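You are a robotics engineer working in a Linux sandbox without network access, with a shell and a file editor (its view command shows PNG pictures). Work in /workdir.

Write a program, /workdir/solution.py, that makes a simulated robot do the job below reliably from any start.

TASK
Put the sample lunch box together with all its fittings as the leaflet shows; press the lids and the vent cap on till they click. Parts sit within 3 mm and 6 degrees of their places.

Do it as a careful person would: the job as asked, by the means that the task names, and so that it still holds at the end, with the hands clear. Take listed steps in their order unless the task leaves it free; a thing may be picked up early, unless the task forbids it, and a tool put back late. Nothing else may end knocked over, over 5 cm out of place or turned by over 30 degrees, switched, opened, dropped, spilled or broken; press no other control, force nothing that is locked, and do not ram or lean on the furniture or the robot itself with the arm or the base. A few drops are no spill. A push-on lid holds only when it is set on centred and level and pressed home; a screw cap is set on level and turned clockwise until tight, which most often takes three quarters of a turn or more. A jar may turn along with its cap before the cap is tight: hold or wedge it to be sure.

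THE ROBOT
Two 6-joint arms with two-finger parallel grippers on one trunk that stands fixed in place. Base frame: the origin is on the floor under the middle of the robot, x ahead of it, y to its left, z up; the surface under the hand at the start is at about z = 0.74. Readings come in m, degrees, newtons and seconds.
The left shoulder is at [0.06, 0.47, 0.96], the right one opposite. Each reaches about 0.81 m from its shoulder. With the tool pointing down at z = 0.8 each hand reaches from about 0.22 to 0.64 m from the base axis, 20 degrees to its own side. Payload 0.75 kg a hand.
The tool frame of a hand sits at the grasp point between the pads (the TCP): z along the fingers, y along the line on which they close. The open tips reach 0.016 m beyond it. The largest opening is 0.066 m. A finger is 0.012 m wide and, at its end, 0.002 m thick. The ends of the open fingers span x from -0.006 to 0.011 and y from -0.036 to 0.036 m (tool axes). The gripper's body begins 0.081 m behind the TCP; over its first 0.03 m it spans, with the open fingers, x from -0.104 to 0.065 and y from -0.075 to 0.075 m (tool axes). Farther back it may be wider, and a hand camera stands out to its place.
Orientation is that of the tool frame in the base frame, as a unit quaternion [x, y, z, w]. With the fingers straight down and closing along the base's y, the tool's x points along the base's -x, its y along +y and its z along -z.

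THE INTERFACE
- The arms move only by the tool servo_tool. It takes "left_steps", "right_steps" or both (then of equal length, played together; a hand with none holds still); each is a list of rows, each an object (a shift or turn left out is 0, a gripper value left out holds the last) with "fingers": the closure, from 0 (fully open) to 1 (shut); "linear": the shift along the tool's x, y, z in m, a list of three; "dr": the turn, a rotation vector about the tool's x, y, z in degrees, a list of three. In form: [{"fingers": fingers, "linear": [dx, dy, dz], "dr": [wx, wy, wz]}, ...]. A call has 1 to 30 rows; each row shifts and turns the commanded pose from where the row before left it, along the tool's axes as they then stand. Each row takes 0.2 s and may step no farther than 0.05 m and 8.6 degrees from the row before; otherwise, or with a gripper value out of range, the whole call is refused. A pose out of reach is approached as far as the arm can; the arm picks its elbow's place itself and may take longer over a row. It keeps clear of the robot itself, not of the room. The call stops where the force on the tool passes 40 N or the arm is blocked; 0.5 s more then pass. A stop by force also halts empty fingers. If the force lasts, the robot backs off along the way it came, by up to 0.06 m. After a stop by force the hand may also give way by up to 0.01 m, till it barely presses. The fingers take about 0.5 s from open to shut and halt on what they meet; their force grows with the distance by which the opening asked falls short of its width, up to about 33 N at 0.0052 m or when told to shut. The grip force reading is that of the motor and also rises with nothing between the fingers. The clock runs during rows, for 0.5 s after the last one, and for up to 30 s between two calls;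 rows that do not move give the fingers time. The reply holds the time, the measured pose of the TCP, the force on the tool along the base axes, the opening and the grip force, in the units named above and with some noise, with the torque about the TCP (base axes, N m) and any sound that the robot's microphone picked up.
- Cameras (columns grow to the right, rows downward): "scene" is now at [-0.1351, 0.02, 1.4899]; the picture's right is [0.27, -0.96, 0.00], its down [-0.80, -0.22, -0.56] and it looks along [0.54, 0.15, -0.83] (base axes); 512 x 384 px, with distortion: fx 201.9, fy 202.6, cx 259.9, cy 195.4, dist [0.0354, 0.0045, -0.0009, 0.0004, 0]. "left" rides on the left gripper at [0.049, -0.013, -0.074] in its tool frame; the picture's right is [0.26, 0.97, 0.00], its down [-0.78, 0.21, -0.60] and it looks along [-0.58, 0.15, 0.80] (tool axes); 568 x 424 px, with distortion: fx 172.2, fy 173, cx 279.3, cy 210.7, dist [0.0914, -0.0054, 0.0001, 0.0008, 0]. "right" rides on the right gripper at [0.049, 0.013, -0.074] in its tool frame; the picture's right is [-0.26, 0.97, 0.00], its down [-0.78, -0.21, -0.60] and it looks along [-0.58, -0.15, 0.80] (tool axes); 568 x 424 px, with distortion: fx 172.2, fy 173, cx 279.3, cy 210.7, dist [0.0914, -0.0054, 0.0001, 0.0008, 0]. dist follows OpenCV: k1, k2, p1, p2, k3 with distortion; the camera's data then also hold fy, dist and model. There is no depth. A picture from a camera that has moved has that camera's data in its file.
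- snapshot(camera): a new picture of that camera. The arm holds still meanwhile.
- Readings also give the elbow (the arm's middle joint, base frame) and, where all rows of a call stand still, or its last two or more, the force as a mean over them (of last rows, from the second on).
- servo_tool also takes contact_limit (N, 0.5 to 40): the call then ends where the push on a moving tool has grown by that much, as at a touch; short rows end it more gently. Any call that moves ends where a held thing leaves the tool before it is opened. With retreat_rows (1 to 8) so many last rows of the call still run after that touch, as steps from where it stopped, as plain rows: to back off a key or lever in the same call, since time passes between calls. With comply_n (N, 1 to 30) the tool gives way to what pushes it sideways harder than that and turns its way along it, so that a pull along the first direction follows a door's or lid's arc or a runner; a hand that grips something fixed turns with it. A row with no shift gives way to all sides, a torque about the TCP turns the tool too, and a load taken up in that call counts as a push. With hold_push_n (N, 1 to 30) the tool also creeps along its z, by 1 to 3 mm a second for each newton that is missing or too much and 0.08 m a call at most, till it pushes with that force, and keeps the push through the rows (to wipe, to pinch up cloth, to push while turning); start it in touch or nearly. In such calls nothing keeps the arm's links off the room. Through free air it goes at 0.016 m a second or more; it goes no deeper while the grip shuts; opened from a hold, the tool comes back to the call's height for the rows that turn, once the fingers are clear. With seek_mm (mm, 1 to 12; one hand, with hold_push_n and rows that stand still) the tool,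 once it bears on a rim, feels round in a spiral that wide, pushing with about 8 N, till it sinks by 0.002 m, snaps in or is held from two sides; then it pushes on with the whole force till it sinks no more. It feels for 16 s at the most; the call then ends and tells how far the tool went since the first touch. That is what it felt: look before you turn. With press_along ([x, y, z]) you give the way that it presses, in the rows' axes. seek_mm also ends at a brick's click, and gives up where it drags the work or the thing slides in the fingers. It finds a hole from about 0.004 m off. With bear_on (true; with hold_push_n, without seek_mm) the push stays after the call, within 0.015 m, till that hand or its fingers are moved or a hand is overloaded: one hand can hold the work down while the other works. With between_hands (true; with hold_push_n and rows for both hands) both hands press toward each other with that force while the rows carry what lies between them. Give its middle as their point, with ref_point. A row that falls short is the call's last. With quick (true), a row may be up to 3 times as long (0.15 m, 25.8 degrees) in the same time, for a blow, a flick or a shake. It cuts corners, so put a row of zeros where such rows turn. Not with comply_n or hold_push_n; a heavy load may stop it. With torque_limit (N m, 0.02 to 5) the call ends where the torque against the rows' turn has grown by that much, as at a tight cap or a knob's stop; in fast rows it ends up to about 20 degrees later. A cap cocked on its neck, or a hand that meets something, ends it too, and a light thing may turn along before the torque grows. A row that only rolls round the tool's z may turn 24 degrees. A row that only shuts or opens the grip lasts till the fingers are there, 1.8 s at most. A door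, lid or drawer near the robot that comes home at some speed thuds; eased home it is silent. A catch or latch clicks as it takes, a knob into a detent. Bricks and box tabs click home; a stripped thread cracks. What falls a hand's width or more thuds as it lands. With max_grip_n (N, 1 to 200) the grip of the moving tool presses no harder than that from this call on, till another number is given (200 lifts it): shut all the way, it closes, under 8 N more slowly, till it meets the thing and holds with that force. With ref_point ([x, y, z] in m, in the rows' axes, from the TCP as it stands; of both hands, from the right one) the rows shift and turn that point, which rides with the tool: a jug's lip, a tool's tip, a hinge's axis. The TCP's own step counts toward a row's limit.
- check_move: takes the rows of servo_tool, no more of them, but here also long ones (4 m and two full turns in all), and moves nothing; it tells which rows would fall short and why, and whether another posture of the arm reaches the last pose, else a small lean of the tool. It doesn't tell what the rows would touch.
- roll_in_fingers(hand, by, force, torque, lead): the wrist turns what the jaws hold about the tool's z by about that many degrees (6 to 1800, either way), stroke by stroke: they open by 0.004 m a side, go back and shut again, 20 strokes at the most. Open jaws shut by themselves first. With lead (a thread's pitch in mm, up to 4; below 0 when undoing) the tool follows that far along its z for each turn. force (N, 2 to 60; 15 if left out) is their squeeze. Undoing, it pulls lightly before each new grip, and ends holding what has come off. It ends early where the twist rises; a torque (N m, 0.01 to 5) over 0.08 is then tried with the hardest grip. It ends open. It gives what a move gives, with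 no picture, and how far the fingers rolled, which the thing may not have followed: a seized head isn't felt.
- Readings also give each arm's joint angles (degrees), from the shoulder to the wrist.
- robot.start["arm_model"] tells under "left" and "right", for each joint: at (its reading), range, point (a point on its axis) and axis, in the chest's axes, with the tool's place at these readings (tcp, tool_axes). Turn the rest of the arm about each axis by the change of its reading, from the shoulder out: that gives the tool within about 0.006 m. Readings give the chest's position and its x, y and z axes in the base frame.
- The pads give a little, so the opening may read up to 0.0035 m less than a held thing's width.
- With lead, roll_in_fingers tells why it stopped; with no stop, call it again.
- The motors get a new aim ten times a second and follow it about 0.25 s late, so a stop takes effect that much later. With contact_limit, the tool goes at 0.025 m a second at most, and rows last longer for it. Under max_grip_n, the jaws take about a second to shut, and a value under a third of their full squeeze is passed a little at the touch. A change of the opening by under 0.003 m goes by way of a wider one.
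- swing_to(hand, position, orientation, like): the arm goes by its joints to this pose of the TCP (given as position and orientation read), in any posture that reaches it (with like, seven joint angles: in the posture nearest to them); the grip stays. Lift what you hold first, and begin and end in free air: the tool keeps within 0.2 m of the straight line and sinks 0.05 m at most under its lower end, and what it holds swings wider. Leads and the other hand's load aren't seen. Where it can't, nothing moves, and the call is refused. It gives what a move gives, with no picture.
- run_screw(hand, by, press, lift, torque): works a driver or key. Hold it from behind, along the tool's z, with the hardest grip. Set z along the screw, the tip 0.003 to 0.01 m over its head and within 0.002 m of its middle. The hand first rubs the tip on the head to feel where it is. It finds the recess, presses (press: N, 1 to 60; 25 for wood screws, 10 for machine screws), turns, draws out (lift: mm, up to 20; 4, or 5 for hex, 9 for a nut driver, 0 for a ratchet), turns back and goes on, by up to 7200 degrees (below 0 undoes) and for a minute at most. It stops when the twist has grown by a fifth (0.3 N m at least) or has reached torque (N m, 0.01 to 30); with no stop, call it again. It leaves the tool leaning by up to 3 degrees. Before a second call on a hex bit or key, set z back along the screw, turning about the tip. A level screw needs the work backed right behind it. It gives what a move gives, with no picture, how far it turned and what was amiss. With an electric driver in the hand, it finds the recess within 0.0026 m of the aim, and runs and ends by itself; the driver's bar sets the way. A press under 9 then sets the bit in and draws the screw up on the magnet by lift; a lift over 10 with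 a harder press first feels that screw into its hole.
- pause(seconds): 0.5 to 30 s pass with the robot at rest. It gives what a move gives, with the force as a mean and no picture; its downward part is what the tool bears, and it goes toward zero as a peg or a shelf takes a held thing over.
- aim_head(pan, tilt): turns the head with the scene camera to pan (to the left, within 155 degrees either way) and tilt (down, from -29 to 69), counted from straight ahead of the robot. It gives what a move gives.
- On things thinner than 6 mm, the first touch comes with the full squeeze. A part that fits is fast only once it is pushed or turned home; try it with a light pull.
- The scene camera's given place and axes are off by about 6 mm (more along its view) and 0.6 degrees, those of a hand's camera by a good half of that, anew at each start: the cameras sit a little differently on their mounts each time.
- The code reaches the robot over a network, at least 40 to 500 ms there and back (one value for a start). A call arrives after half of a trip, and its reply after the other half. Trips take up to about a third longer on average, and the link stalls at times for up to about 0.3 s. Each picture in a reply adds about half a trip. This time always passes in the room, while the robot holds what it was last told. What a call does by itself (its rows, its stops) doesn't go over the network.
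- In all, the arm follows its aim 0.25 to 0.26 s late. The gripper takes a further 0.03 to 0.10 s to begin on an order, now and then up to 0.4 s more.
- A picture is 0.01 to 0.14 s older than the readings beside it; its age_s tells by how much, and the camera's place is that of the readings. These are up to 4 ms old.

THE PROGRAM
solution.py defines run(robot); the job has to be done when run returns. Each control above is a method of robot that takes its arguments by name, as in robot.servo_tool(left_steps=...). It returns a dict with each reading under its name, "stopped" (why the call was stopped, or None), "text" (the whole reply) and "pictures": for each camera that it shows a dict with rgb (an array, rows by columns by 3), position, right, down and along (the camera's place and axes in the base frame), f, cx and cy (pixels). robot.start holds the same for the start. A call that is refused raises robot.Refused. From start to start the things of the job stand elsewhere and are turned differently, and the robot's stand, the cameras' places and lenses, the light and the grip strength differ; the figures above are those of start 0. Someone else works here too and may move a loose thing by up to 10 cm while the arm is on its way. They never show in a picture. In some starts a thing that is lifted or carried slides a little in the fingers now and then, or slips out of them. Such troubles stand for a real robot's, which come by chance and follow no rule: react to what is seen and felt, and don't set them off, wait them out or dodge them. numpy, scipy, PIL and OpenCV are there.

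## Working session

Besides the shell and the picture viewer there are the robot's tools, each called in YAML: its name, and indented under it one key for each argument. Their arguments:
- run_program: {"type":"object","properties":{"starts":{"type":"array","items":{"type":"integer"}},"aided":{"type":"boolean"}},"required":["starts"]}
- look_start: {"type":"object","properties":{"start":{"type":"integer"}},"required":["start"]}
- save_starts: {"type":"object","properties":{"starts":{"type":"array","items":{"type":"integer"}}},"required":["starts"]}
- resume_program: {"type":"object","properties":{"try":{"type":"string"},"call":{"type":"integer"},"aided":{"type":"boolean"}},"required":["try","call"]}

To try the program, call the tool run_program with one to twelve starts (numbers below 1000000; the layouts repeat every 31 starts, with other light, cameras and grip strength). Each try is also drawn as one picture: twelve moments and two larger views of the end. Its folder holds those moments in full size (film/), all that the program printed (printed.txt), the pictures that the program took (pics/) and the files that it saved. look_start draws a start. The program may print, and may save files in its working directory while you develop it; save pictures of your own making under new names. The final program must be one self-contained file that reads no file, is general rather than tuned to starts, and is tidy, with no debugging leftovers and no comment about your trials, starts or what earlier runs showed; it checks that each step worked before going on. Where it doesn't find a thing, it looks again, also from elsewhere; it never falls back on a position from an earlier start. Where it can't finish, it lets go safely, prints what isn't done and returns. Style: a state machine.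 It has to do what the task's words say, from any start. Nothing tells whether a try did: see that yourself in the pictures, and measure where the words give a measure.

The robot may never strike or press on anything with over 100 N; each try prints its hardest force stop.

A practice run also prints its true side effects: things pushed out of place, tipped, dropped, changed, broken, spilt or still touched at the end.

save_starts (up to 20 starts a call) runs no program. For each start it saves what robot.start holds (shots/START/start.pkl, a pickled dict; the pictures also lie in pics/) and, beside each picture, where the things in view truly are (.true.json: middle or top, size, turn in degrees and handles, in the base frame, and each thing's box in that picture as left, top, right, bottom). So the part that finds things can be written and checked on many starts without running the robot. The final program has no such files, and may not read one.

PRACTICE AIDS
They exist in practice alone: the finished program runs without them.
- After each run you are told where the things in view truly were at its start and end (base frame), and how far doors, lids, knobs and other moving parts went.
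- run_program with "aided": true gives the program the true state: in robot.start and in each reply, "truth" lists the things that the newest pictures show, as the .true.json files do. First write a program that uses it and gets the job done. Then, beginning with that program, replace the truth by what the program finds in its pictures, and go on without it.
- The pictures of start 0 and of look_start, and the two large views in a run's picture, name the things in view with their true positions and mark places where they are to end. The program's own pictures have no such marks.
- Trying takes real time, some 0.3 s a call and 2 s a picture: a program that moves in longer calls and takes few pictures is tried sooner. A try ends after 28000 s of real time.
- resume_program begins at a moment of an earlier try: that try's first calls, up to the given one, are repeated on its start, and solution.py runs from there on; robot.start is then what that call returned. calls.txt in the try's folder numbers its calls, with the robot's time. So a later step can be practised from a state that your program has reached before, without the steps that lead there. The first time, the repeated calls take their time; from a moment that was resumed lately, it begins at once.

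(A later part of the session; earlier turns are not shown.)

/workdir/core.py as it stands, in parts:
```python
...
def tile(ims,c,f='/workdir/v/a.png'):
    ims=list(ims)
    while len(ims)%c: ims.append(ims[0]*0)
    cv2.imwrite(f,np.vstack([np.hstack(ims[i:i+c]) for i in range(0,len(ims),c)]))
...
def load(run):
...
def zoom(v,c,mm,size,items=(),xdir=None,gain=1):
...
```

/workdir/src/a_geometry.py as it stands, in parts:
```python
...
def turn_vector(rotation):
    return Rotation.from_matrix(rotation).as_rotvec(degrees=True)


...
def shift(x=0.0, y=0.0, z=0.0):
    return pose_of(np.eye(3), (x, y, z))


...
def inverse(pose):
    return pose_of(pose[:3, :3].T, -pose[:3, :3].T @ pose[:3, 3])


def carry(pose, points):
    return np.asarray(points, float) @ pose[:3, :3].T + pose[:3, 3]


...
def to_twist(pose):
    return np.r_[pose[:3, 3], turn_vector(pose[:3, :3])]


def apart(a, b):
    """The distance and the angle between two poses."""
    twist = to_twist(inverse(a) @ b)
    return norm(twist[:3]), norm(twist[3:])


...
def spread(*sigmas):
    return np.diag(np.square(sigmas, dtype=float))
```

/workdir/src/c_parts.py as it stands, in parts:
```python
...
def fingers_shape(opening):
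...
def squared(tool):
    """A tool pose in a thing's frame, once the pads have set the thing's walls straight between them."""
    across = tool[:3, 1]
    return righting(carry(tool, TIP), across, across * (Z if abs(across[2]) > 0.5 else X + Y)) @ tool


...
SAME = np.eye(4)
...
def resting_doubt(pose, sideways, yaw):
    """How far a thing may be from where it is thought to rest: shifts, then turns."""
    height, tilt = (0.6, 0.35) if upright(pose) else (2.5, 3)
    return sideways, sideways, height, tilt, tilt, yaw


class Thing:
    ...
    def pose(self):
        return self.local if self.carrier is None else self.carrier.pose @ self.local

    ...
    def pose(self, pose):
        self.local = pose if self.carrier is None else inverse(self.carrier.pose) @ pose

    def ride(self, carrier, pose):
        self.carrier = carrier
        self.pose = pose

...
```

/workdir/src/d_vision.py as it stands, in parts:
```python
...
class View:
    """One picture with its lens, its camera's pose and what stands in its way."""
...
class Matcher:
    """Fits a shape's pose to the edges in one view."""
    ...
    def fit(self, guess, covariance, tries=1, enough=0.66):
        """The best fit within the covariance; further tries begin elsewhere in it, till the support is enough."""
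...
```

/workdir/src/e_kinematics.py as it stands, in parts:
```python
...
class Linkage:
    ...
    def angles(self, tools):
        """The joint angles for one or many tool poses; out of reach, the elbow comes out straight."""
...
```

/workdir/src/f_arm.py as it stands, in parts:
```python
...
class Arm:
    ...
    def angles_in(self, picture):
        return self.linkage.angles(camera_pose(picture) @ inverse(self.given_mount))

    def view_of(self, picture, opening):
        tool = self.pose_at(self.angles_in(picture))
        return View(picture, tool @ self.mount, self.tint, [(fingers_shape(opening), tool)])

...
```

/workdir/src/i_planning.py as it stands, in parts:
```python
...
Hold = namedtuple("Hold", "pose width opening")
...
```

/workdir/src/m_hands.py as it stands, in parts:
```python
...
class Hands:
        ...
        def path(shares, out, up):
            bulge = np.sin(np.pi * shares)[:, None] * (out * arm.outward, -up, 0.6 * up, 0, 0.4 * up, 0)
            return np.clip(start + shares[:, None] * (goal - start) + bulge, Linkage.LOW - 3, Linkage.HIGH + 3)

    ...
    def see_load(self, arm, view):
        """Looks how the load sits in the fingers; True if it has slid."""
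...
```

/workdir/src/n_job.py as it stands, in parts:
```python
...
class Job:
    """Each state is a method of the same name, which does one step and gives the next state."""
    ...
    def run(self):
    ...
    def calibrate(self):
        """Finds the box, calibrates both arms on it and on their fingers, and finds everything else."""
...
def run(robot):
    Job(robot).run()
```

View /workdir/v/a.png

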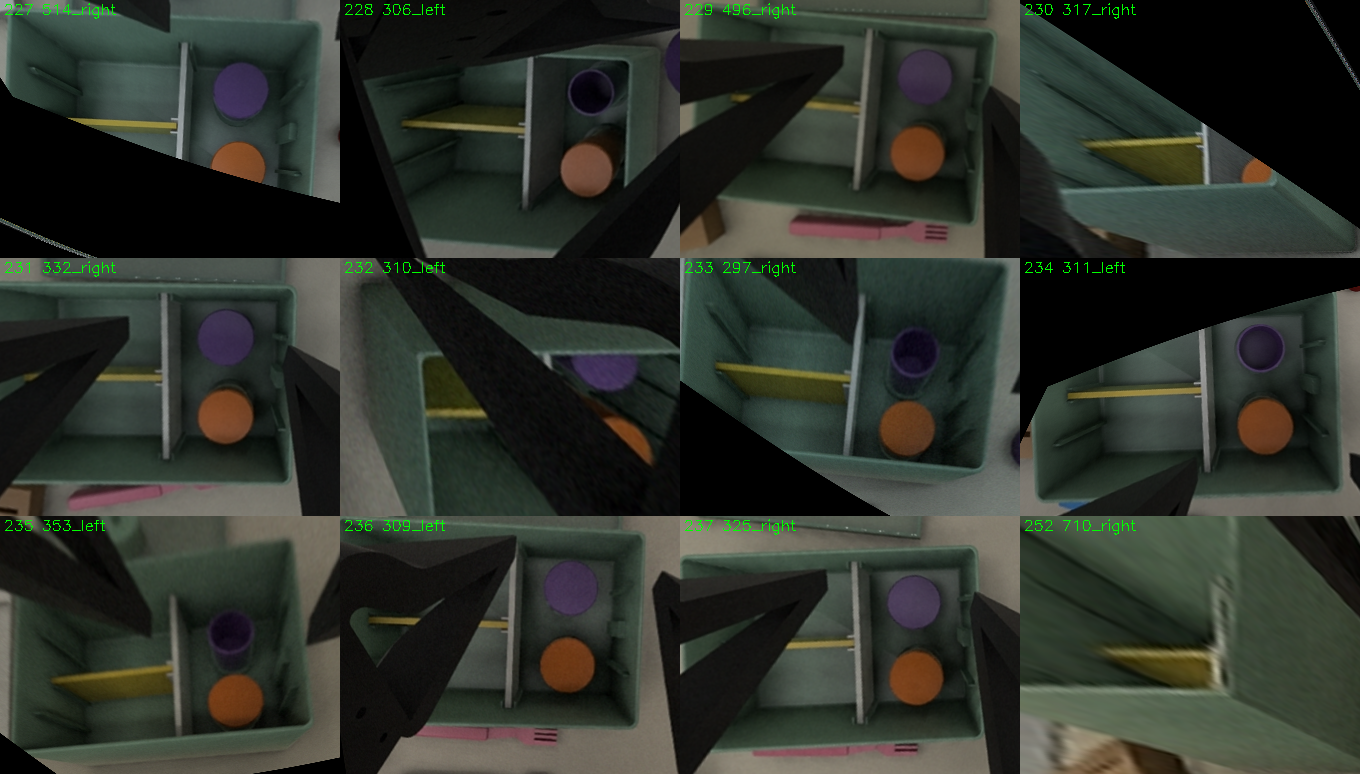

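View /workdir/runs/050_start252/film.png

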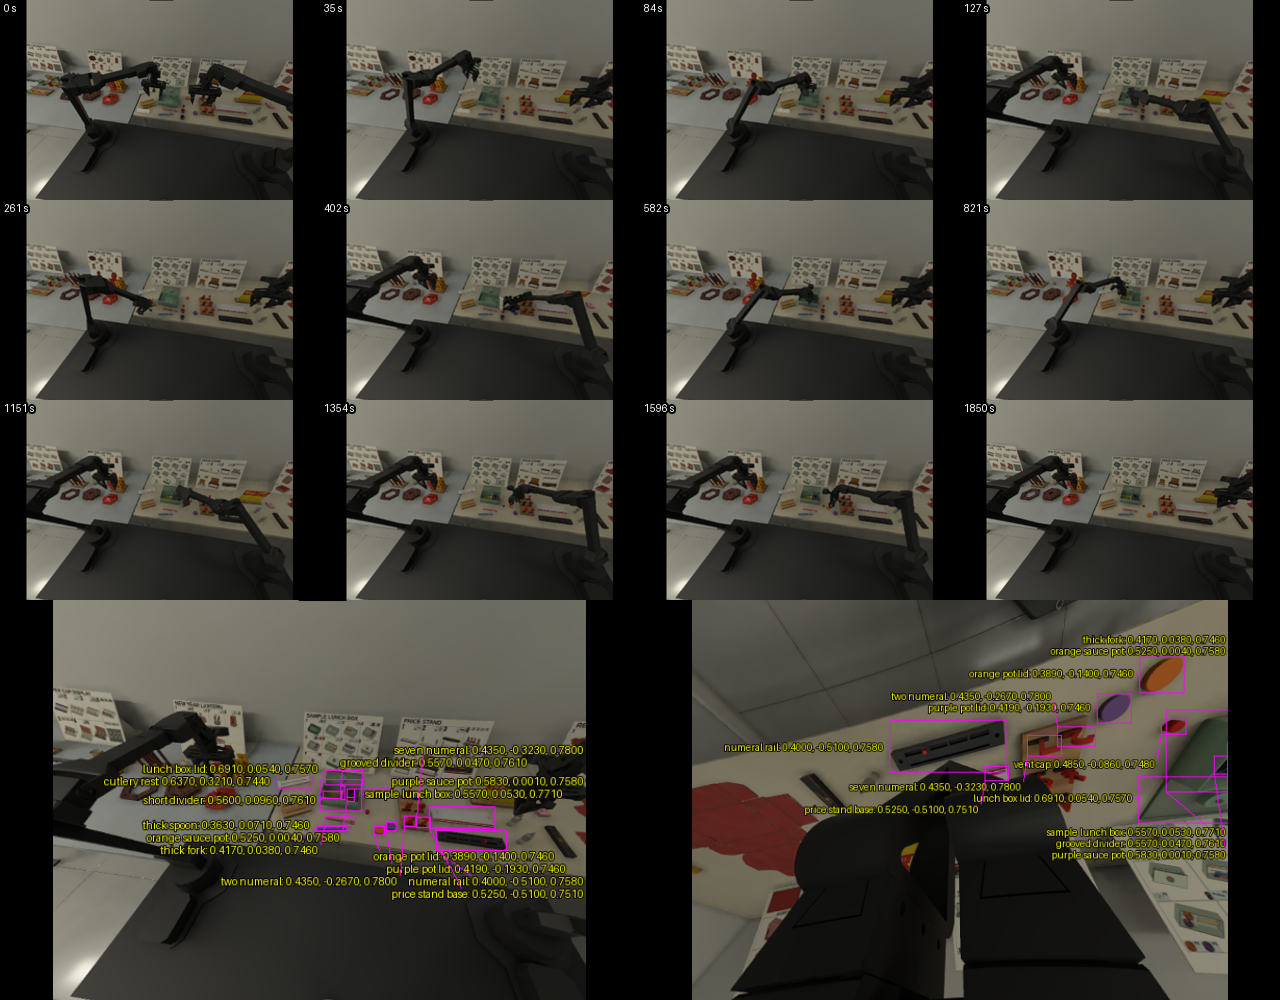

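```bash
cd /workdir && python3 - <<'E'
import glob,json,numpy as np
T=[l.split() for l in open('runs/050_start252/calls.txt')]; S=[float(t[1]) for t in T if t[3]=='snapshot']
F=sorted(glob.glob('runs/050_start252/pics/*t.json'),key=lambda f:int(f.split('/')[-1].split('_')[0]))
F=[f for f in F if not f.split('/')[-1].startswith('000')]
print(len(S),len(F))
o=[]
for f,t in list(zip(F,S))[20:]:
    j=json.load(open(f)); o.append('%s %d %s'%(f.split('/')[-1][:5],t,','.join(str(int(1000*x)) for x in j['position'])))
print(' | '.join(o))
E
```

```text
164 164
091_l 170 301,206,854 | 096_l 182 413,360,857 | 100_l 216 374,282,888 | 108_l 234 341,270,948 | 112_l 240 339,79,951 | 116_l 262 310,186,848 | 120_l 273 412,353,857 | 124_l 299 355,221,912 | 126_l 303 359,220,859 | 132_l 313 359,220,911 | 137_l 323 364,-135,919 | 148_r 348 417,-134,858 | 153_r 359 295,-113,845 | 157_r 382 369,-177,901 | 159_r 385 366,-179,848 | 165_r 395 387,-179,901 | 169_r 402 399,-99,952 | 172_l 407 230,78,1059 | 178_r 422 366,-183,906 | 186_r 434 314,-92,944 | 189_r 440 311,-277,942 | 193_r 464 296,-113,847 | 196_r 469 429,-115,839 | 201_r 497 344,-188,902 | 203_r 501 344,-189,850 | 209_r 511 364,-188,901 | 212_r 519 398,-93,963 | 216_l 525 232,78,1059 | 221_r 535 377,6,1040 | 224_l 540 329,163,1098 | 226_l 542 328,147,1078 | 236_l 556 325,126,1056 | 239_l 561 415,48,910 | 242_l 571 416,47,885 | 255_l 591 416,46,918 | 258_l 596 405,267,935 | 260_l 600 404,269,886 | 266_l 609 404,270,934 | 270_l 617 533,74,937 | 273_l 624 533,81,915 | 278_l 635 532,79,915 | 283_l 645 533,79,914 | 289_l 656 537,76,914 | 294_l 667 537,69,910 | 299_l 678 541,70,913 | 305_l 688 541,67,912 | 310_l 699 542,65,912 | 315_l 709 544,65,907 | 320_l 720 547,57,910 | 326_l 731 547,51,907 | 331_l 744 311,133,920 | 338_l 756 285,181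,948 | 341_l 762 282,-8,952 | 345_l 781 311,94,935 | 347_l 785 310,94,885 | 353_l 795 342,94,933 | 357_l 805 553,81,941 | 360_l 812 553,82,916 | 366_l 823 554,84,918 | 371_l 833 556,82,915 | 376_l 843 557,81,914 | 381_l 854 559,82,917 | 386_l 864 558,84,918 | 392_l 875 561,82,916 | 397_l 885 561,81,916 | 402_l 895 563,81,916 | 407_l 906 568,82,918 | 413_l 916 569,82,913 | 420_l 932 471,41,934 | 427_l 946 419,148,948 | 430_l 952 422,-38,956 | 434_l 971 473,53,938 | 436_l 975 472,51,889 | 442_l 985 472,50,939 | 445_l 989 570,90,944 | 448_l 995 573,89,920 | 460_l 1014 574,92,947 | 464_l 1034 362,-24,895 | 466_l 1036 363,-21,842 | 472_l 1043 363,-24,897 | 475_l 1048 443,-4,898 | 478_l 1056 444,-5,840 | 488_l 1072 445,-6,904 | 491_l 1077 259,-51,882 | 493_l 1079 258,-49,829 | 499_l 1087 286,-49,882 | 503_l 1092 518,58,885 | 506_l 1099 516,59,826 | 516_l 1115 517,58,885 | 521_r 1138 595,-185,877 | 529_r 1152 510,-50,940 | 533_r 1162 516,-242,942 | 536_r 1171 478,-202,840 | 539_r 1178 510,-62,842 | 543_r 1189 568,-144,881 | 547_r 1212 583,-187,889 | 555_r 1230 484,-74,943 | 558_r 1237 475,-259,944 | 561_r 1243 475,-237,853 | 564_r 1248 448,-110,846 | 568_r 1257 533,-164,883 | 572_r 1279 570,-179,888 | 580_r 1297 442,-63,944 | 583_r 1302 438,-248,942 | 586_r 1311 453,-225,859 | 589_r 1318 418,-96,842 | 592_r 1322 498,-149,882 | 597_r 1360 541,-170,887 | 605_r 1379 423,-34,943 | 608_r 1384 421,-219,942 | 611_r 1391 432,-211,852 | 614_r 1399 393,-87,848 | 617_r 1403 472,-124,882 | 622_r 1442 519,-146,887 | 630_r 1460 455,-80,943 | 633_r 1466 448,-262,945 | 636_r 1473 461,-238,854 | 639_r 1479 418,-117,855 | 642_r 1484 485,-153,882 | 647_r 1516 537,-171,888 | 655_r 1535 419,-35,942 | 658_r 1540 416,-220,942 | 661_r 1548 388,-190,841 | 664_r 1555 418,-52,842 | 667_r 1559 466,-127,881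 | 672_r 1601 517,-147,888 | 680_r 1619 452,-82,944 | 683_r 1626 447,-264,943 | 686_r 1633 453,-232,859 | 689_r 1638 399,-127,847 | 692_r 1643 491,-168,884 | 696_r 1676 508,-117,885 | 704_r 1688 404,-58,944 | 707_r 1693 402,-243,942 | 710_r 1702 402,-216,854 | 713_r 1707 379,-95,845 | 716_r 1713 462,-156,884 | 720_r 1754 476,-108,887 | 727_r 1767 372,-49,943 | 731_r 1772 368,-234,941 | 734_r 1781 356,-208,846 | 737_r 1786 352,-79,846 | 740_r 1792 432,-145,884 | 744_r 1833 444,-98,887
```

```bash
cd /workdir && python3 - <<'E'
import cv2,numpy as np,glob
ims=[]
for n in (273,283,310,326,360,381,413,448,460):
    f=glob.glob(f'runs/050_start252/pics/{n:03d}_*.png')[0]; im=cv2.imread(f)[::-1,::-1][110:390,120:450].copy(); im=cv2.resize(im,None,fx=1.35,fy=1.35,interpolation=cv2.INTER_CUBIC); im=(255*(im/255)**.7).astype(np.uint8)
    cv2.putText(im,str(n),(5,20),0,.6,(0,255,255),2); ims.append(im)
cv2.imwrite('v/a.png',np.vstack([np.hstack(ims[i:i+3]) for i in range(0,9,3)]))
E
sed -n 245,275p runs/050_start252/calls.txt | tr '\n' ';'; cat src/f_arm.py
```

```text
245 645.6 s servo_tool;246 645.8 s snapshot;247 651.5 s servo_tool;248 653.0 s servo_tool;249 654.9 s servo_tool;250 656.4 s servo_tool;251 656.5 s snapshot;252 662.6 s servo_tool;253 664.1 s servo_tool;254 665.9 s servo_tool;255 667.4 s servo_tool;256 667.5 s snapshot;257 673.1 s servo_tool;258 674.6 s servo_tool;259 676.4 s servo_tool;260 677.9 s servo_tool;261 678.1 s snapshot;262 683.5 s servo_tool;263 685.2 s servo_tool;264 687.1 s servo_tool;265 688.6 s servo_tool;266 688.8 s snapshot;267 694.3 s servo_tool;268 695.8 s servo_tool;269 697.5 s servo_tool;270 699.0 s servo_tool;271 699.1 s snapshot;272 704.5 s servo_tool;273 706.0 s servo_tool;274 707.7 s servo_tool;275 709.2 s servo_tool;

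# ---------------------------------------------------------------- the arms

class Trouble(Exception):
    """A step has not worked."""


class Lost(Trouble):
    """A thing is not where it was thought to be."""

    def __init__(self, thing, place="where it was"):
        super().__init__(f"the {thing.name} is not {place}")
        self.thing = thing


class Halted(Trouble):
    """The robot has ended a move early."""


class Arm:
    """Moves one arm by true poses, making up for its joints' offsets and friction."""

    STIFFNESS = np.radians([90, 265, 227, 100, 100, 50])
    LEAST_STEPS = np.array([0.04, 0.06, 0.05, 0.12, 0.08, 0.25])

    def __init__(self, robot, side):
        self.robot, self.side = robot, side
        self.linkage = Linkage(robot.start["arm_model"][side], robot.start["chest position"])
        self.outward = np.sign(self.linkage.shoulder[1])
        self.offsets, self.flange = np.zeros(6), SAME
        self.learned = np.zeros((2, 6))
        self.command = self.load = self.hold = None
        self.tint = np.full(3, 150.0)
        self.anchored, self.sounds = False, []
        self.read(robot.start)
        self.given_mount = inverse(self.pose) @ camera_pose(robot.start["pictures"][side])
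        self.mount = self.given_mount

    def read(self, reply):
        side = self.side
        rough = self.linkage.signed(np.array(reply[side + "_joint angles"]))
        tool = self.linkage.tool(rough)
        rotation = Rotation.from_quat(reply[side + "_orientation"]).as_matrix()
        miss = np.r_[1000 * np.array(reply[side + "_position"]) - tool[:3, 3], turn_vector(rotation @ tool[:3, :3].T)]
        jacobian = self.linkage.jacobian(rough)
        self.angles = rough + np.linalg.solve(jacobian.T @ jacobian + 4 * np.eye(6), jacobian.T @ miss)
        self.opening = 1000 * reply[side + "_grip_width"]
        self.sounds += re.findall(r"\b(snap|click|pop)\b", reply["text"])
        for mishap in re.findall(r".*\b(?:thud|leant)\b.*", reply["text"]):
            print(f"The robot reports: {mishap}.")

    @property
    def pose(self):
        return self.pose_at(self.angles)

    def pose_at(self, angles):
        return self.linkage.tool(angles + self.offsets) @ self.flange

    def angles_for(self, poses):
        return self.linkage.angles(poses @ inverse(self.flange)) - self.offsets

    def look(self):
        picture = self.robot.snapshot(camera=self.side)["pictures"][self.side]
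        self.angles = self.angles_in(picture)
        return self.view_of(picture, self.opening)

    def angles_in(self, picture):
        return self.linkage.angles(camera_pose(picture) @ inverse(self.given_mount))

    def view_of(self, picture, opening):
        tool = self.pose_at(self.angles_in(picture))
        return View(picture, tool @ self.mount, self.tint, [(fingers_shape(opening), tool)])

    def resting_command(self, angles):
        return self.linkage.tool(angles - self.linkage.lags(angles).mean(0))

    def swing(self, angles):
        """A move by the joints, after which the command is known exactly."""
        command = self.resting_command(angles)
        self.read(self.robot.swing_to(hand=self.side, position=(command[:3, 3] / 1000).tolist(),
                                      orientation=Rotation.from_matrix(command[:3, :3]).as_quat().tolist()))
        self.command, self.anchored = command, True

    def send(self, commands, opening=None):
        """Plays commanded poses as rows, in the whole steps of 0.1 mm and 0.01 degrees that the robot takes."""
        rows = []
        for goal in commands:
            for left in range(int(max(np.array(apart(self.command, goal)) / (48, 8.4))) + 1, 0, -1):
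                twist = to_twist(inverse(self.command) @ goal) / left
                twist = np.r_[twist[:3].round(1), twist[3:].round(2)]
                rows.append({"linear": (twist[:3] / 1000).tolist(), "dr": twist[3:].tolist()})
                self.command = self.command @ from_twist(twist)
        if opening is not None:
            rows[0]["fingers"] = float(np.clip(1 - opening / WIDEST, 0, 1))
        for first in range(0, len(rows), 30):
            reply = self.robot.servo_tool(**{self.side + "_steps": rows[first:first + 30]})
            self.read(reply)
            if reply["stopped"] or "short by" in reply["text"]:
                self.command, self.anchored = self.resting_command(self.angles), False
                raise Halted(f"the {self.side} arm was halted ({reply['stopped'] or 'out of reach'})")

    def note_hold(self):
        """Takes the way the load now sits in the fingers as the way it is held."""
        self.hold = self.hold._replace(pose=inverse(self.load.local))

    def forearm(self, angles):
        """Points around the link from the elbow to the wrist."""
        elbow, wrist = self.linkage.frames(angles)[2][2:4]
        return (np.linspace(elbow, wrist, 14)[:, None] + 35 * np.r_[np.eye(3), -np.eye(3)]).reshape(-1, 3)

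    def grip(self, opening):
        self.send([self.command], opening)

    def relax(self):
        """Puts the command in the middle of the joints' friction, where they don't creep."""
        self.send([self.resting_command(self.angles)])

    def bend(self, angles, force):
        """How far the command must lie beyond the joints for the hand to bear down with a force."""
        return -force * np.degrees(self.linkage.jacobian(angles)[2]) / 1000 / self.STIFFNESS

    def follow(self, path, opening=None, force=0.0):
        """Goes through joint angles, one row each, and learns from where the joints come to rest."""
        commands, before = [], self.angles
        for angles in np.clip(path, Linkage.LOW - 3, Linkage.HIGH + 3):
            lags = self.linkage.lags(angles) + self.learned
            rising = np.clip(0.5 + (angles - before) * len(path) / self.LEAST_STEPS, 0, 1)
            commands.append(angles - lags[0] * (1 - rising) - lags[1] * rising + self.bend(angles, force))
            before = angles
        self.send(map(self.linkage.tool, commands + commands[-1:]), opening)
        miss = np.clip(self.angles - before, -0.25, 0.25)
        self.learned = np.clip(self.learned + 0.2 * miss * np.array([rising == 0, rising == 1]), -0.6, 0.6)

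    def line(self, *goals, pace=20.0, touching=False, **options):
        """Goes straight from pose to pose, by `pace` mm a row; a move that may touch teaches nothing."""
        path, learned = [], self.learned
        for start, goal in zip((self.pose, *goals), goals):
            distance, angle = apart(start, goal)
            path += [between(start, goal, share) for share in eased(int(max(distance, 5 * angle) / pace) + 2)]
        path = self.angles_for(np.array(path))
        if abs(np.diff([self.angles, *path], axis=0)).max() > 25 or abs(path - self.angles).max() > 80:
            raise Trouble(f"the {self.side} arm can't go straight there")
        self.follow(self.steadied(path), **options)
        if touching:
            self.learned = learned

    def steadied(self, path):
        """Lets the wrist, which has little friction, stand in for large joints that would barely move."""
        jacobian, kept, standins = self.linkage.jacobian(path[-1]), [0, 1, 2, 5], [1, 3, 4, 5]
        for joint in (0, 2, 1):
            if joint == 1:
                kept, standins = [0, 1, 5], [3, 4, 5]
            swap = -np.eye(6)[joint]
            swap[standins] = np.linalg.solve(jacobian[np.ix_(kept, standins)], jacobian[kept, joint])
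            changes = np.outer(path[:, joint] - self.angles[joint], swap)
            if norm(changes @ jacobian.T, axis=1).max() < 1:
                path = path + changes
        return path

    def short_of(self, goal, way=Z):
        """How far the fingertips lie from a pose, along a direction."""
        return (carry(self.pose, TIP) - carry(goal, TIP)) @ way

    def push(self, force):
        """Bears down on what the hand touches, for a moment."""
        start, bend = self.angles - self.linkage.lags(self.angles).mean(0), self.bend(self.angles, force)
        self.send(self.linkage.tool(start + share * bend) for share in (0.3, 0.55, 0.75, 0.9, 1, 1, 1))
        self.relax()


def views_of(shots):
    return [arm.view_of(picture, WIDEST) for arm, picture in shots]


def eased(count):
    shares = np.linspace(0, 1, count + 1)[1:]
    return (shares + np.sin(shares * np.pi / 2) ** 2) / 2
```

View /workdir/v/a.png

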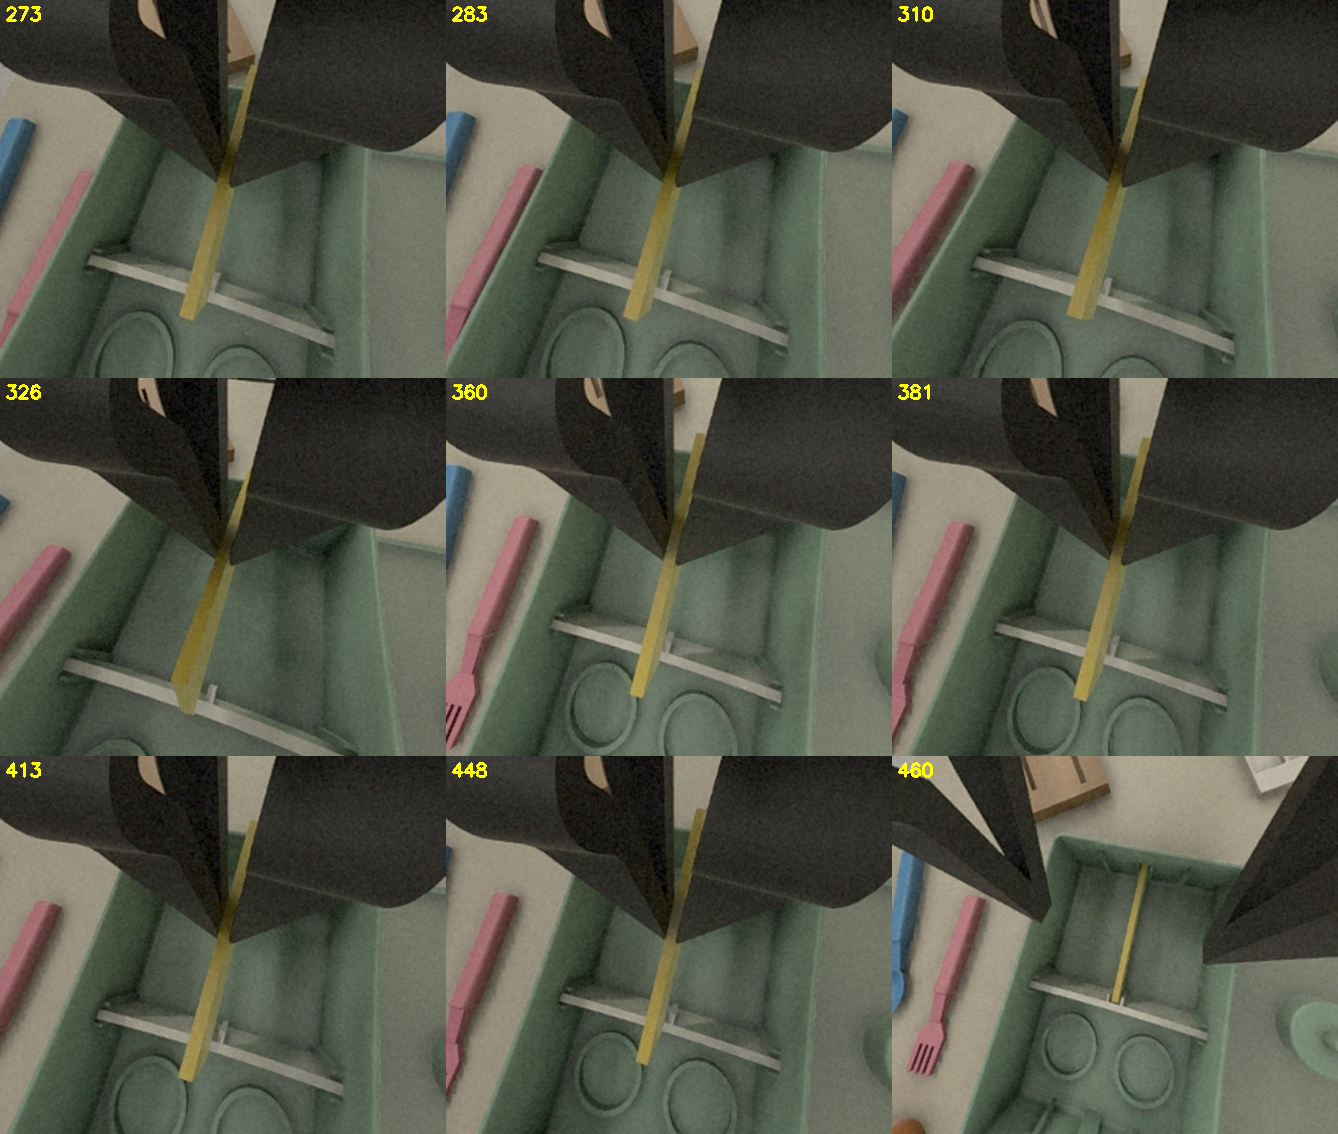

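save_starts:
  starts: [252]

```text
shots/252: start.pkl, pics/000_scene.true.json, pics/000_right.true.json, pics/000_left.true.json
```

```bash
cd /workdir && cat core.py | head -70; sed -n 150,215p src/c_parts.py; cat runs/050_start252/pics/273_left.json
```

```text
import glob,pickle
for f in sorted(glob.glob('/workdir/src/[a-y]_*.py')): exec(compile(open(f).read(),f,'exec'))
np.set_printoptions(precision=1,suppress=True,linewidth=170)
def camT(p):
    u,_,v=np.linalg.svd(np.array([p['right'],p['down'],p['along']],float).T); return pose_of(u@v,1000*np.array(p['position']))
def truthT(e,name):
    t=[t for t in e['truth'] if t['name']==name]
    return on_table(1000*t[0]['centre'][0],1000*t[0]['centre'][1],t[0]['yaw']) if t else None
def draw(view,items,scale=2,crop=None):
    im=view.rgb[...,::-1]*np.array([.92,1,1.04]); im=np.clip(255*(im/1.55)**0.8,0,255).astype(np.uint8)
    im=cv2.resize(im,None,fx=scale,fy=scale,interpolation=cv2.INTER_CUBIC); allp=[]
    for it in items:
        pts,px,n,k=Matcher(view,it[0],it[2] if len(it)>2 else ()).visible(it[1]); allp.append(px)
        for u,kk in zip((px+.5)*scale-.5,k): cv2.circle(im,tuple(np.round(u*16).astype(int)),14,[(0,0,255),(255,0,0),(0,255,255),(255,0,255),(0,255,0)][kk],-1,cv2.LINE_AA,4)
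    if crop:
        px=np.concatenate(allp) if allp else np.zeros((0,2)); c=(px.min(0)+px.max(0))/2*scale if len(px) else view.size*scale/2
        im=cv2.getRectSubPix(im,crop,(float(int(c[0])),float(int(c[1]))))
    return im
def tile(ims,c,f='/workdir/v/a.png'):
    ims=list(ims)
    while len(ims)%c: ims.append(ims[0]*0)
    cv2.imwrite(f,np.vstack([np.hstack(ims[i:i+c]) for i in range(0,len(ims),c)]))
import types,sys,time
def load(run):
    D=pickle.load(open(glob.glob(f'/workdir/runs/{run}/log.pkl')[0],'rb')); r=types.SimpleNamespace(start=D['start']); arms={}
    for h,c in D['cal'].items():
        a=arms[h]=Arm(r,h); a.offsets,a.mount,a.tint=c[:3]
        if len(c)>3: a.flange=c[3]
    for e in D['log']:
        e['arm']=arms.get(e['h'])
        if e['pic']['rgb'].ndim<3: e['pic']['rgb']=cv2.imdecode(e['pic']['rgb'],1)
    return D['log']
def vw(e):
    if 'view' not in e: e['view']=e['arm'].view_of(e['pic'],e['opening'])
    return e['view']
def tT(e,n):
    t=e['truth'][n]; return on_table(1000*t['centre'][0],1000*t['centre'][1],t['yaw'])
def tone(rgb,gain=1): return np.clip(255*(np.clip(gain*rgb[...,::-1]*np.array([.92,1,1.04]),0,9)/1.55)**0.8,0,255).astype(np.uint8)
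def zoom(v,c,mm,size,items=(),xdir=None,gain=1):
    eye=v.pose[:3,3]; z=unit(c-eye)
    x=unit(np.cross(z,Z)) if xdir is None else unit(xdir-z*(xdir@z))
    y=np.cross(z,x)
    if y[2]>0: x,y=-x,-y
    s=mm/size[0]; u,w=np.meshgrid((np.arange(size[0])-size[0]/2)*s,(np.arange(size[1])-size[1]/2)*s)
    im=np.ascontiguousarray(tone(sample(v.rgb,v.pixels(c+u[...,None]*x+w[...,None]*y),cv2.INTER_CUBIC),gain))
    for it in items:
        pts,px,n,k=Matcher(v,it[0],it[2] if len(it)>2 else ()).visible(it[1]); P=carry(it[1],pts)-eye; P=P/(P@z)[:,None]*norm(c-eye)
        for p,kk in zip(P,k): cv2.circle(im,(int(16*(p@x/s+size[0]/2)),int(16*(p@y/s+size[1]/2))),12,[(0,0,255),(255,0,0),(0,255,255),(255,0,255),(0,255,0)][kk],-1,cv2.LINE_AA,4)
    return im
import json
NAMES={'grooved divider':'grooved divider','short divider':'short divider','orange pot':'orange sauce pot','purple pot':'purple sauce pot','orange pot lid':'orange pot lid','purple pot lid':'purple pot lid','cutlery rest':'cutlery rest','spoon':'thick spoon','fork':'thick fork','box lid':'lunch box lid','vent cap':'vent cap','box':'sample lunch box','divider holder':'divider holder','numeral holder':'numeral holder'}
def shot_truth(s):
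    d={}
    for f in glob.glob(f'/workdir/shots/{s}/pics/*.true.json'):
        j=json.load(open(f))
        for t in (j if isinstance(j,list) else j.get('things',j.get('truth'))): d[t['name']]=t
    return d
NAMES['numeral rack']='numeral holder'
def NS(r): return 6 if r<'022' else 8
TH={t.name:t for t in Bench().things}
    @property
    def middle(self):
        return carry(self.pose, self.shape.middle)

    @property
    def toppled(self):
        return not self.plate and self.pose[2, 2] < 0.7

    @property
    def goal(self):
        return self.base.pose @ self.seat

    @property
    def astray(self):
        """How far sideways it is from where it belongs: its worst corner, or its middle, which counts for more."""
        offsets = norm(carry(self.pose - self.goal, [self.shape.middle, *self.shape.corners])[:, :2], axis=1)
        return max(1.4 * offsets[0], offsets.max())


def box_shape():
    half_x, half_y, top, wall = 94.65, 62.65, 61.8, 2.4
    solids = [block((-half_x, half_x), (-half_y, half_y), (1.4, 3)), block((86, 92.5), (-6, 6), (3, 38))]
    edges = []
    for side in (-1, 1):
        solids += [block((-half_x, half_x), (side * half_y, side * (half_y - wall)), (1.4, top)),
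                   block((side * half_x, side * (half_x - wall)), (-half_y, half_y), (1.4, top))]
        solids += [block((end * 87, end * 92.5), (side * 28.7, side * 31.7), (3, 51)) for end in (-1, 1)]
        for out, half, along in ((side * Y, half_y, X * (half_x - 7)), (side * X, half_x, Y * (half_y - 7))):
            for middle, first, second in ((out * half + Z * top, Z, out), (out * (half - wall) + Z * top, Z, -out),
                                          (out * half + Z * 1.4, -Z, out)):
                edges.append(edge(middle - along, middle + along, first, second, 2.0))
        seat = np.array([51, side * 29, 9])
        edges += [ring(seat, 18.5, 36, side=-1), ring(seat, 21.4, 36)]
    return Shape("green", solids, edges, sheen=0.3)


def divider_holder():
    return Thing("divider holder", Shape("wood", [block((-70, 70), (-42.5, 42.5), (0, 17))]), TWOFOLD)


def numeral_rack():
    foot = block((-100, 100), (-57.5, 57.5), (0, 17))
    rows = [block((x - 9, x + 9), (-51, 51), (17, 80)) for x in (-80, 0, 80)]
    return Thing("numeral rack", Shape("wood", [foot]), TWOFOLD, bulk=Shape("wood", [foot] + rows))


def grooved_divider(box):
    shape = Shape("white", [block((-59.4, 59.4), (-2, 2), (0, 35))]
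                  + [block((side * 2.6, side * 4.8), (2, 7), (12, 34)) for side in (-1, 1)], grazing=0)
    grasps = []
    for x in (-40, -28, -17, 17, 28, 40):
        grasps += pinches((x, 0, 24), Y, -Z, 4, cost=abs(x) / 8)
        grasps += pinches((x, -1.7, 17.5), Z, -Y, 35) + pinches((x, 4.5, 17.5), Z, Y, 35)
    return Thing("grooved divider", shape, tips=SIDEWAYS, grasps=grasps,
                 touches=[(x, y, 17.5) for x in (-45, 45) for y in (-2, 2)], base=box,
                 seat=shift(8, 0, 4) @ spin(Z, 90), lead=35, entries=(spin(Z, 21), spin(Z, -21)), plate=True)


def short_divider(box):
    grasps = [grasp for x in (-30, -15, 0, 15, 30) for grasp in pinches((x, 0, 24), Y, -Z, 4, cost=abs(x) / 8)]
    grasps += [grasp for x in (-30, 30) for grasp in pinches((x, -1.7, 17.5), Z, -Y, 35)]
    shape = Shape("yellow", [block((-48.6, 48.6), (-2, 2), (0, 34.8))], grazing=0)
    return Thing("short divider", shape, FLIPS, tips=SIDEWAYS[:1], grasps=grasps,
                 touches=[(x, y, 17.5) for x in (-35, 35) for y in (-2, 2)],
                 base=box, seat=shift(-42.6, 0, 4), lead=35, entries=(shift(4),), plate=True)

{"position": [0.5338, 0.081, 0.9159], "right": [-0.9807, -0.1931, 0.0306], "down": [-0.1681, 0.9125, 0.373], "along": [-0.0999, 0.3606, -0.9273], "f": 172.2, "cx": 279.3, "cy": 210.7, "fy": 173.0, "dist": [0.0914, -0.0054, 0.0001, 0.0008, 0], "model": "radial", "age_s": 0.037}
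```

```bash
cd /workdir && cat > rp.py <<'E'
# replay the calibration of an unaided run from its saved pictures
from core import *
import os
def pics(run):
    F=sorted(glob.glob(f'runs/{run}/pics/*t.json'),key=lambda f:int(f.split('/')[-1].split('_')[0])); o={}
    for f in F:
        n=int(f.split('/')[-1].split('_')[0])
        if n: o[n]=f
    return o
def pic(f):
    j=json.load(open(f)); j['rgb']=cv2.imread(f[:-4]+'png')[...,::-1].copy(); return j
def replay(run):
    st=pickle.load(open(f'shots/{run.split("start")[1]}/start.pkl','rb')); P=pics(run); it=iter(P.values())
    def snapshot(camera):
        f=next(it); assert camera in f; return dict(pictures={camera:pic(f)})
    j=Job(types.SimpleNamespace(start=st,snapshot=snapshot))
    c=f'runs/{run}/cal.pkl'
    if os.path.exists(c):
        D=pickle.load(open(c,'rb'))
        for a,d in zip(j.arms,D[0]): a.offsets,a.mount,a.tint,a.flange=d
        for t,l in zip(j.bench.things,D[1]): t.local=l
        j.bench.__dict__.update(D[2]); return j,P
    for a in j.arms: a.swing=lambda *x:None
    def go(arm,angles,opening=None): arm.opening=opening
    j.hands.go=go; j.calibrate()
    pickle.dump(([(a.offsets,a.mount,a.tint,a.flange) for a in j.arms],[t.local for t in j.bench.things],{k:v for k,v in j.bench.__dict__.items() if k in('area','bare','back')}),open(c,'wb'))
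    return j,P
E
cat > t1.py <<'E'
from rp import *
j,P=replay('050_start252'); a=j.arms[0]; b=j.bench; print(a.offsets,to_twist(inverse(a.given_mount)@a.mount),a.flange[:3,3],b.box.pose[:3,3])
g,s=b.parts[:2]; g.ride(b.box,g.goal); g.fitted=True
ims=[]
for n in (255,270,273,278,283,289,294,299,305,310,315,320,326,357,360,366,371,376,381,386,392,397,402,407,413,445,448,460):
    p=pic(P[n]); a.angles=a.angles_in(p); op=66 if n in(255,460) else 2.4; v=a.view_of(p,op)
    if n in(270,357,445):
        s.carrier=a; a.load=s; s.local=inverse(a.pose)@shift(z=70)@s.goal
        gr=min(((t@x.pose) for x in s.grasps for t in s.turns),key=lambda x:sum(apart(inverse(x),s.local))); s.local=inverse(squared(gr)); a.hold=Hold(squared(gr),4,10); print('grasp',gr[:3,3],gr[:3,2])
    if n==460: s.ride(b.box,s.goal); a.load=None
    a.opening=op; slid=a.load is not None and j.hands.see_load(a,v)
    f=b.fit(v,b.box,(4,4,.6,.3,.3,2)); b.box.pose=f.pose
    fg=b.fit(v,g,resting_doubt(SAME,1.5,1.5))
    ff=Matcher(View(p,v.pose,a.tint),fingers_shape(op)).fit(a.pose,spread(1,1,1,.1,.1,.1),16)
    print(n,'box %.2f'%f.support,f.pose[:3,3],turn_vector(f.pose[:3,:3]),'groov',to_twist(inverse(g.goal)@fg.pose)[[0,1,5]],'short',to_twist(inverse(s.goal)@s.pose),slid,'fing',to_twist(inverse(a.pose)@ff.pose)[:3],a.angles.round())
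    if n in(255,273,360,460): 
        I=[(b.box.shape,b.box.pose),(g.shape,g.pose)]+[(s.shape,s.pose)]*(n!=255)
        ims+=[zoom(v,carry(b.box.pose,np.array([x,0,38.])),50,(330,330),I,xdir=X) for x in(3,-90)]
tile(ims,4)
E
time python3 t1.py | sed 's/  */ /g; s/\[ /[/g; s/ \]/]/g'
```

```text
[0.8 -0.1 0.3 -1.1 1.5 1.9] [0.5 -1.6 2.8 -0.2 0.2 -0.1] [-0.4 0. 0.1] [518.2 67.7 740.]
255 box 0.85 [516.7 68.2 740.] [-0.1 0.1 -94.3] groov [-0.1 0.4 0.1] short [-136.4 -100.4 0.9 0.1 0.2 -146.2] False fing [0. 0. 0.] [-49. 45. 60. 16. 60. -51.]
grasp [-5.8 0. 39.9] [0.3 -0. -1.]
270 box 0.80 [516.7 68.3 740.4] [-0.1 0. -94.4] groov [0.6 0.1 0.] short [-0.7 2.6 69.3 -0.2 4.9 -0.2] False fing [-0.1 0.1 0.] [-35. 50. 51. -10. 71. -119.]
273 box 0.83 [516.9 68.1 740.1] [-0.1 0.1 -94.4] groov [0.6 0.2 0.1] short [-1. 2.7 46.7 0.4 -0.2 0.] False fing [-0.1 0.1 0.] [-34. 50. 56. -13. 65. -116.]
278 box 0.80 [519.7 66.7 740.5] [-0.1 0. -94.8] groov [0.4 0.1 -0.1] short [-0.3 -1.5 45.9 0.1 -0.1 0.2] False fing [-0.1 0.1 0.] [-34. 50. 57. -13. 65. -116.]
283 box 0.81 [521. 66.8 740.4] [0. 0.1 -95.] groov [0.3 -0.1 -0.] short [1.5 -0.3 45. 0.8 -3. 0.1] False fing [-0.1 0.1 0.] [-34. 50. 57. -14. 64. -115.]
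289 box 0.85 [523.5 64. 740.3] [-0.1 0. -94.9] groov [-0.4 -0.4 0.] short [-0.2 0.5 46.2 0.7 -3.1 0.2] False fing [-0.1 0.1 0.] [-34. 51. 53. -12. 66. -116.]
294 box 0.75 [526.5 62.2 740.4] [-0. -0.1 -95.1] groov [0. -0.7 0.] short [-2.2 -4.2 43.4 -0.5 1.3 -0.1] False fing [-0.1 0.1 0.] [-35. 54. 49. -9. 70. -119.]
299 box 0.85 [526.3 61.6 740.5] [-0. 0.1 -94.6] groov [0.6 -0.2 -0.] short [0.1 2.1 46.4 0.4 -1.9 0.] False fing [-0.1 0.1 0.] [-35. 54. 48. -10. 69. -118.]
305 box 0.82 [528.7 61.7 740.4] [-0.1 -0. -94.7] groov [-0.1 -0.6 0.] short [-0.2 -1.1 46.3 0. -0.4 0.1] True fing [-0.1 0.1 0.] [-35. 55. 46. -9. 71. -119.]
310 box 0.81 [530.5 62.1 740.2] [-0.2 -0. -94.7] groov [0.1 -0.6 0.1] short [1.9 0.3 46. 0.8 -1. -0.3] False fing [-0.1 0.1 0.] [-35. 55. 46. -8. 71. -119.]
315 box 0.76 [533.2 60.8 740.1] [-0.1 -0.1 -94.2] groov [0.3 -0.7 0.1] short [-0.5 -2.6 41.8 -0.1 -4.5 -0.5] True fing [-0.1 0.1 0.] [-35. 57. 43. -8. 74. -120.]
320 box 0.75 [536.1 58.9 740.2] [-0.1 0. -94.5] groov [0.4 -0.5 0.1] short [-0.1 -1.3 46.5 0.2 -3.3 0.1] False fing [-0.1 0.1 0.] [-36. 60. 36. -4. 78. -123.]
326 box 0.76 [537.8 55.6 740.] [-0.1 -0. -94.1] groov [-0.7 -0.5 -0.] short [-2.8 -2.1 46.9 0.7 -4. -0.5] True fing [-0.1 0.1 -0.] [-38. 63. 30. -1. 83. -124.]
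grasp [-6.7 0. 39.7] [0.3 -0. -0.9]
357 box 0.89 [537.5 56.1 740.2] [-0.1 0.1 -94.2] groov [-0.6 -0.3 0.] short [-2.8 1.7 69.3 0. 1.3 -0.7] False fing [-0. 0.1 0.] [-32. 52. 48. -19. 69. -113.]
360 box 0.88 [537.5 56. 740.1] [-0.1 0.1 -94.3] groov [-0.7 -0.3 0.1] short [0.6 0.2 44.4 -0.5 0.1 -0.1] False fing [-0.1 0.1 0.] [-31. 53. 52. -22. 64. -110.]
366 box 0.86 [539. 56.7 740.2] [-0.1 0.1 -94.5] groov [0.3 0.3 0.1] short [2.3 1.1 46. 1.2 -3.9 0.6] False fing [-0.1 0.1 -0.] [-31. 53. 52. -22. 63. -110.]
371 box 0.84 [540.8 56.4 740.] [-0.1 0.1 -94.6] groov [-0.3 -0. 0.] short [0.3 -2.5 44.2 -1.3 -1.1 -0.4] False fing [-0.1 0.1 -0.] [-31. 55. 49. -22. 66. -110.]
376 box 0.86 [541.8 56.4 740.3] [-0.2 0.1 -95.3] groov [-0.3 0.1 0.] short [-0.1 -2. 42.6 -0.7 -0.2 0.9] False fing [-0.1 0.1 0.] [-31. 55. 49. -20. 66. -112.]
381 box 0.87 [543.1 57.3 740.] [-0.1 0.1 -95.1] groov [-0.3 -0.3 0.] short [0.1 -0. 46.1 -0.6 0.3 -0.4] False fing [-0.1 0.1 -0.] [-31. 55. 48. -20. 67. -110.]
386 box 0.86 [544.9 56.5 740.1] [-0.1 0. -95.] groov [0.2 -0.3 0.1] short [-1.1 -0. 46.5 1.2 -0.8 0.1] False fing [-0.1 0.1 -0.] [-31. 54. 50. -21. 64. -110.]
392 box 0.86 [546.1 57.3 739.9] [-0.1 0.1 -94.5] groov [0.1 -0.3 0.1] short [2.1 0.9 45.3 0.6 -2.2 -0.7] False fing [-0.1 0.1 -0.] [-31. 55. 48. -21. 66. -110.]
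397 box 0.84 [548.6 58.2 740.1] [-0.2 0. -95.1] groov [0. -0.5 0.1] short [1.7 -1.4 45.5 0.2 -0.9 0.5] False fing [-0.1 0.1 -0.] [-31. 55. 47. -20. 66. -112.]
402 box 0.87 [551.9 58.7 740.2] [-0.1 0.1 -95.4] groov [0. -0.3 0.] short [1. -1.5 44.7 1.2 -0.9 0.1] False fing [-0.1 0.1 -0.] [-31. 56. 47. -19. 66. -111.]
407 box 0.87 [554. 58.8 740.] [-0.1 0.1 -95.2] groov [0.3 -0.3 0.1] short [-0.9 -0.9 47.7 -0. -0.3 -0.3] False fing [-0.1 0.1 0.] [-31. 58. 42. -18. 70. -112.]
413 box 0.84 [554.8 59. 740.1] [-0.1 0.1 -94.1] groov [0.1 -0.6 0.1] short [-0.3 -0.2 42.7 0.1 -1.3 -1.1] False fing [-0.1 0.1 0.] [-31. 58. 42. -19. 70. -112.]
grasp [-7.5 0. 39.3] [0.4 -0. -0.9]
445 box 0.90 [557.3 59.4 740.1] [-0.1 0. -94.1] groov [0.6 -0.3 0.] short [-0.3 -1.4 70.7 0.2 2.3 0.1] False fing [-0.1 0.1 -0.] [-29. 54. 46. -24. 68. -109.]
448 box 0.89 [557.3 59.4 740.2] [-0.1 0.1 -94.2] groov [0.2 -0.3 0.1] short [-1.1 -0.2 47.3 -0.5 3.3 -0.1] True fing [-0.1 0.1 -0.] [-29. 57. 45. -24. 68. -109.]
460 box 0.88 [557.8 59.2 740.1] [-0.1 0. -94.4] groov [1.1 -0.3 0.1] short [0. 0. -0. -0. -0. 0.] False fing [0. 0. -0.] [-29. 55. 44. -25. 69. -109.]
real	1m32.281s
user	1m30.001s
sys	0m2.475s
```

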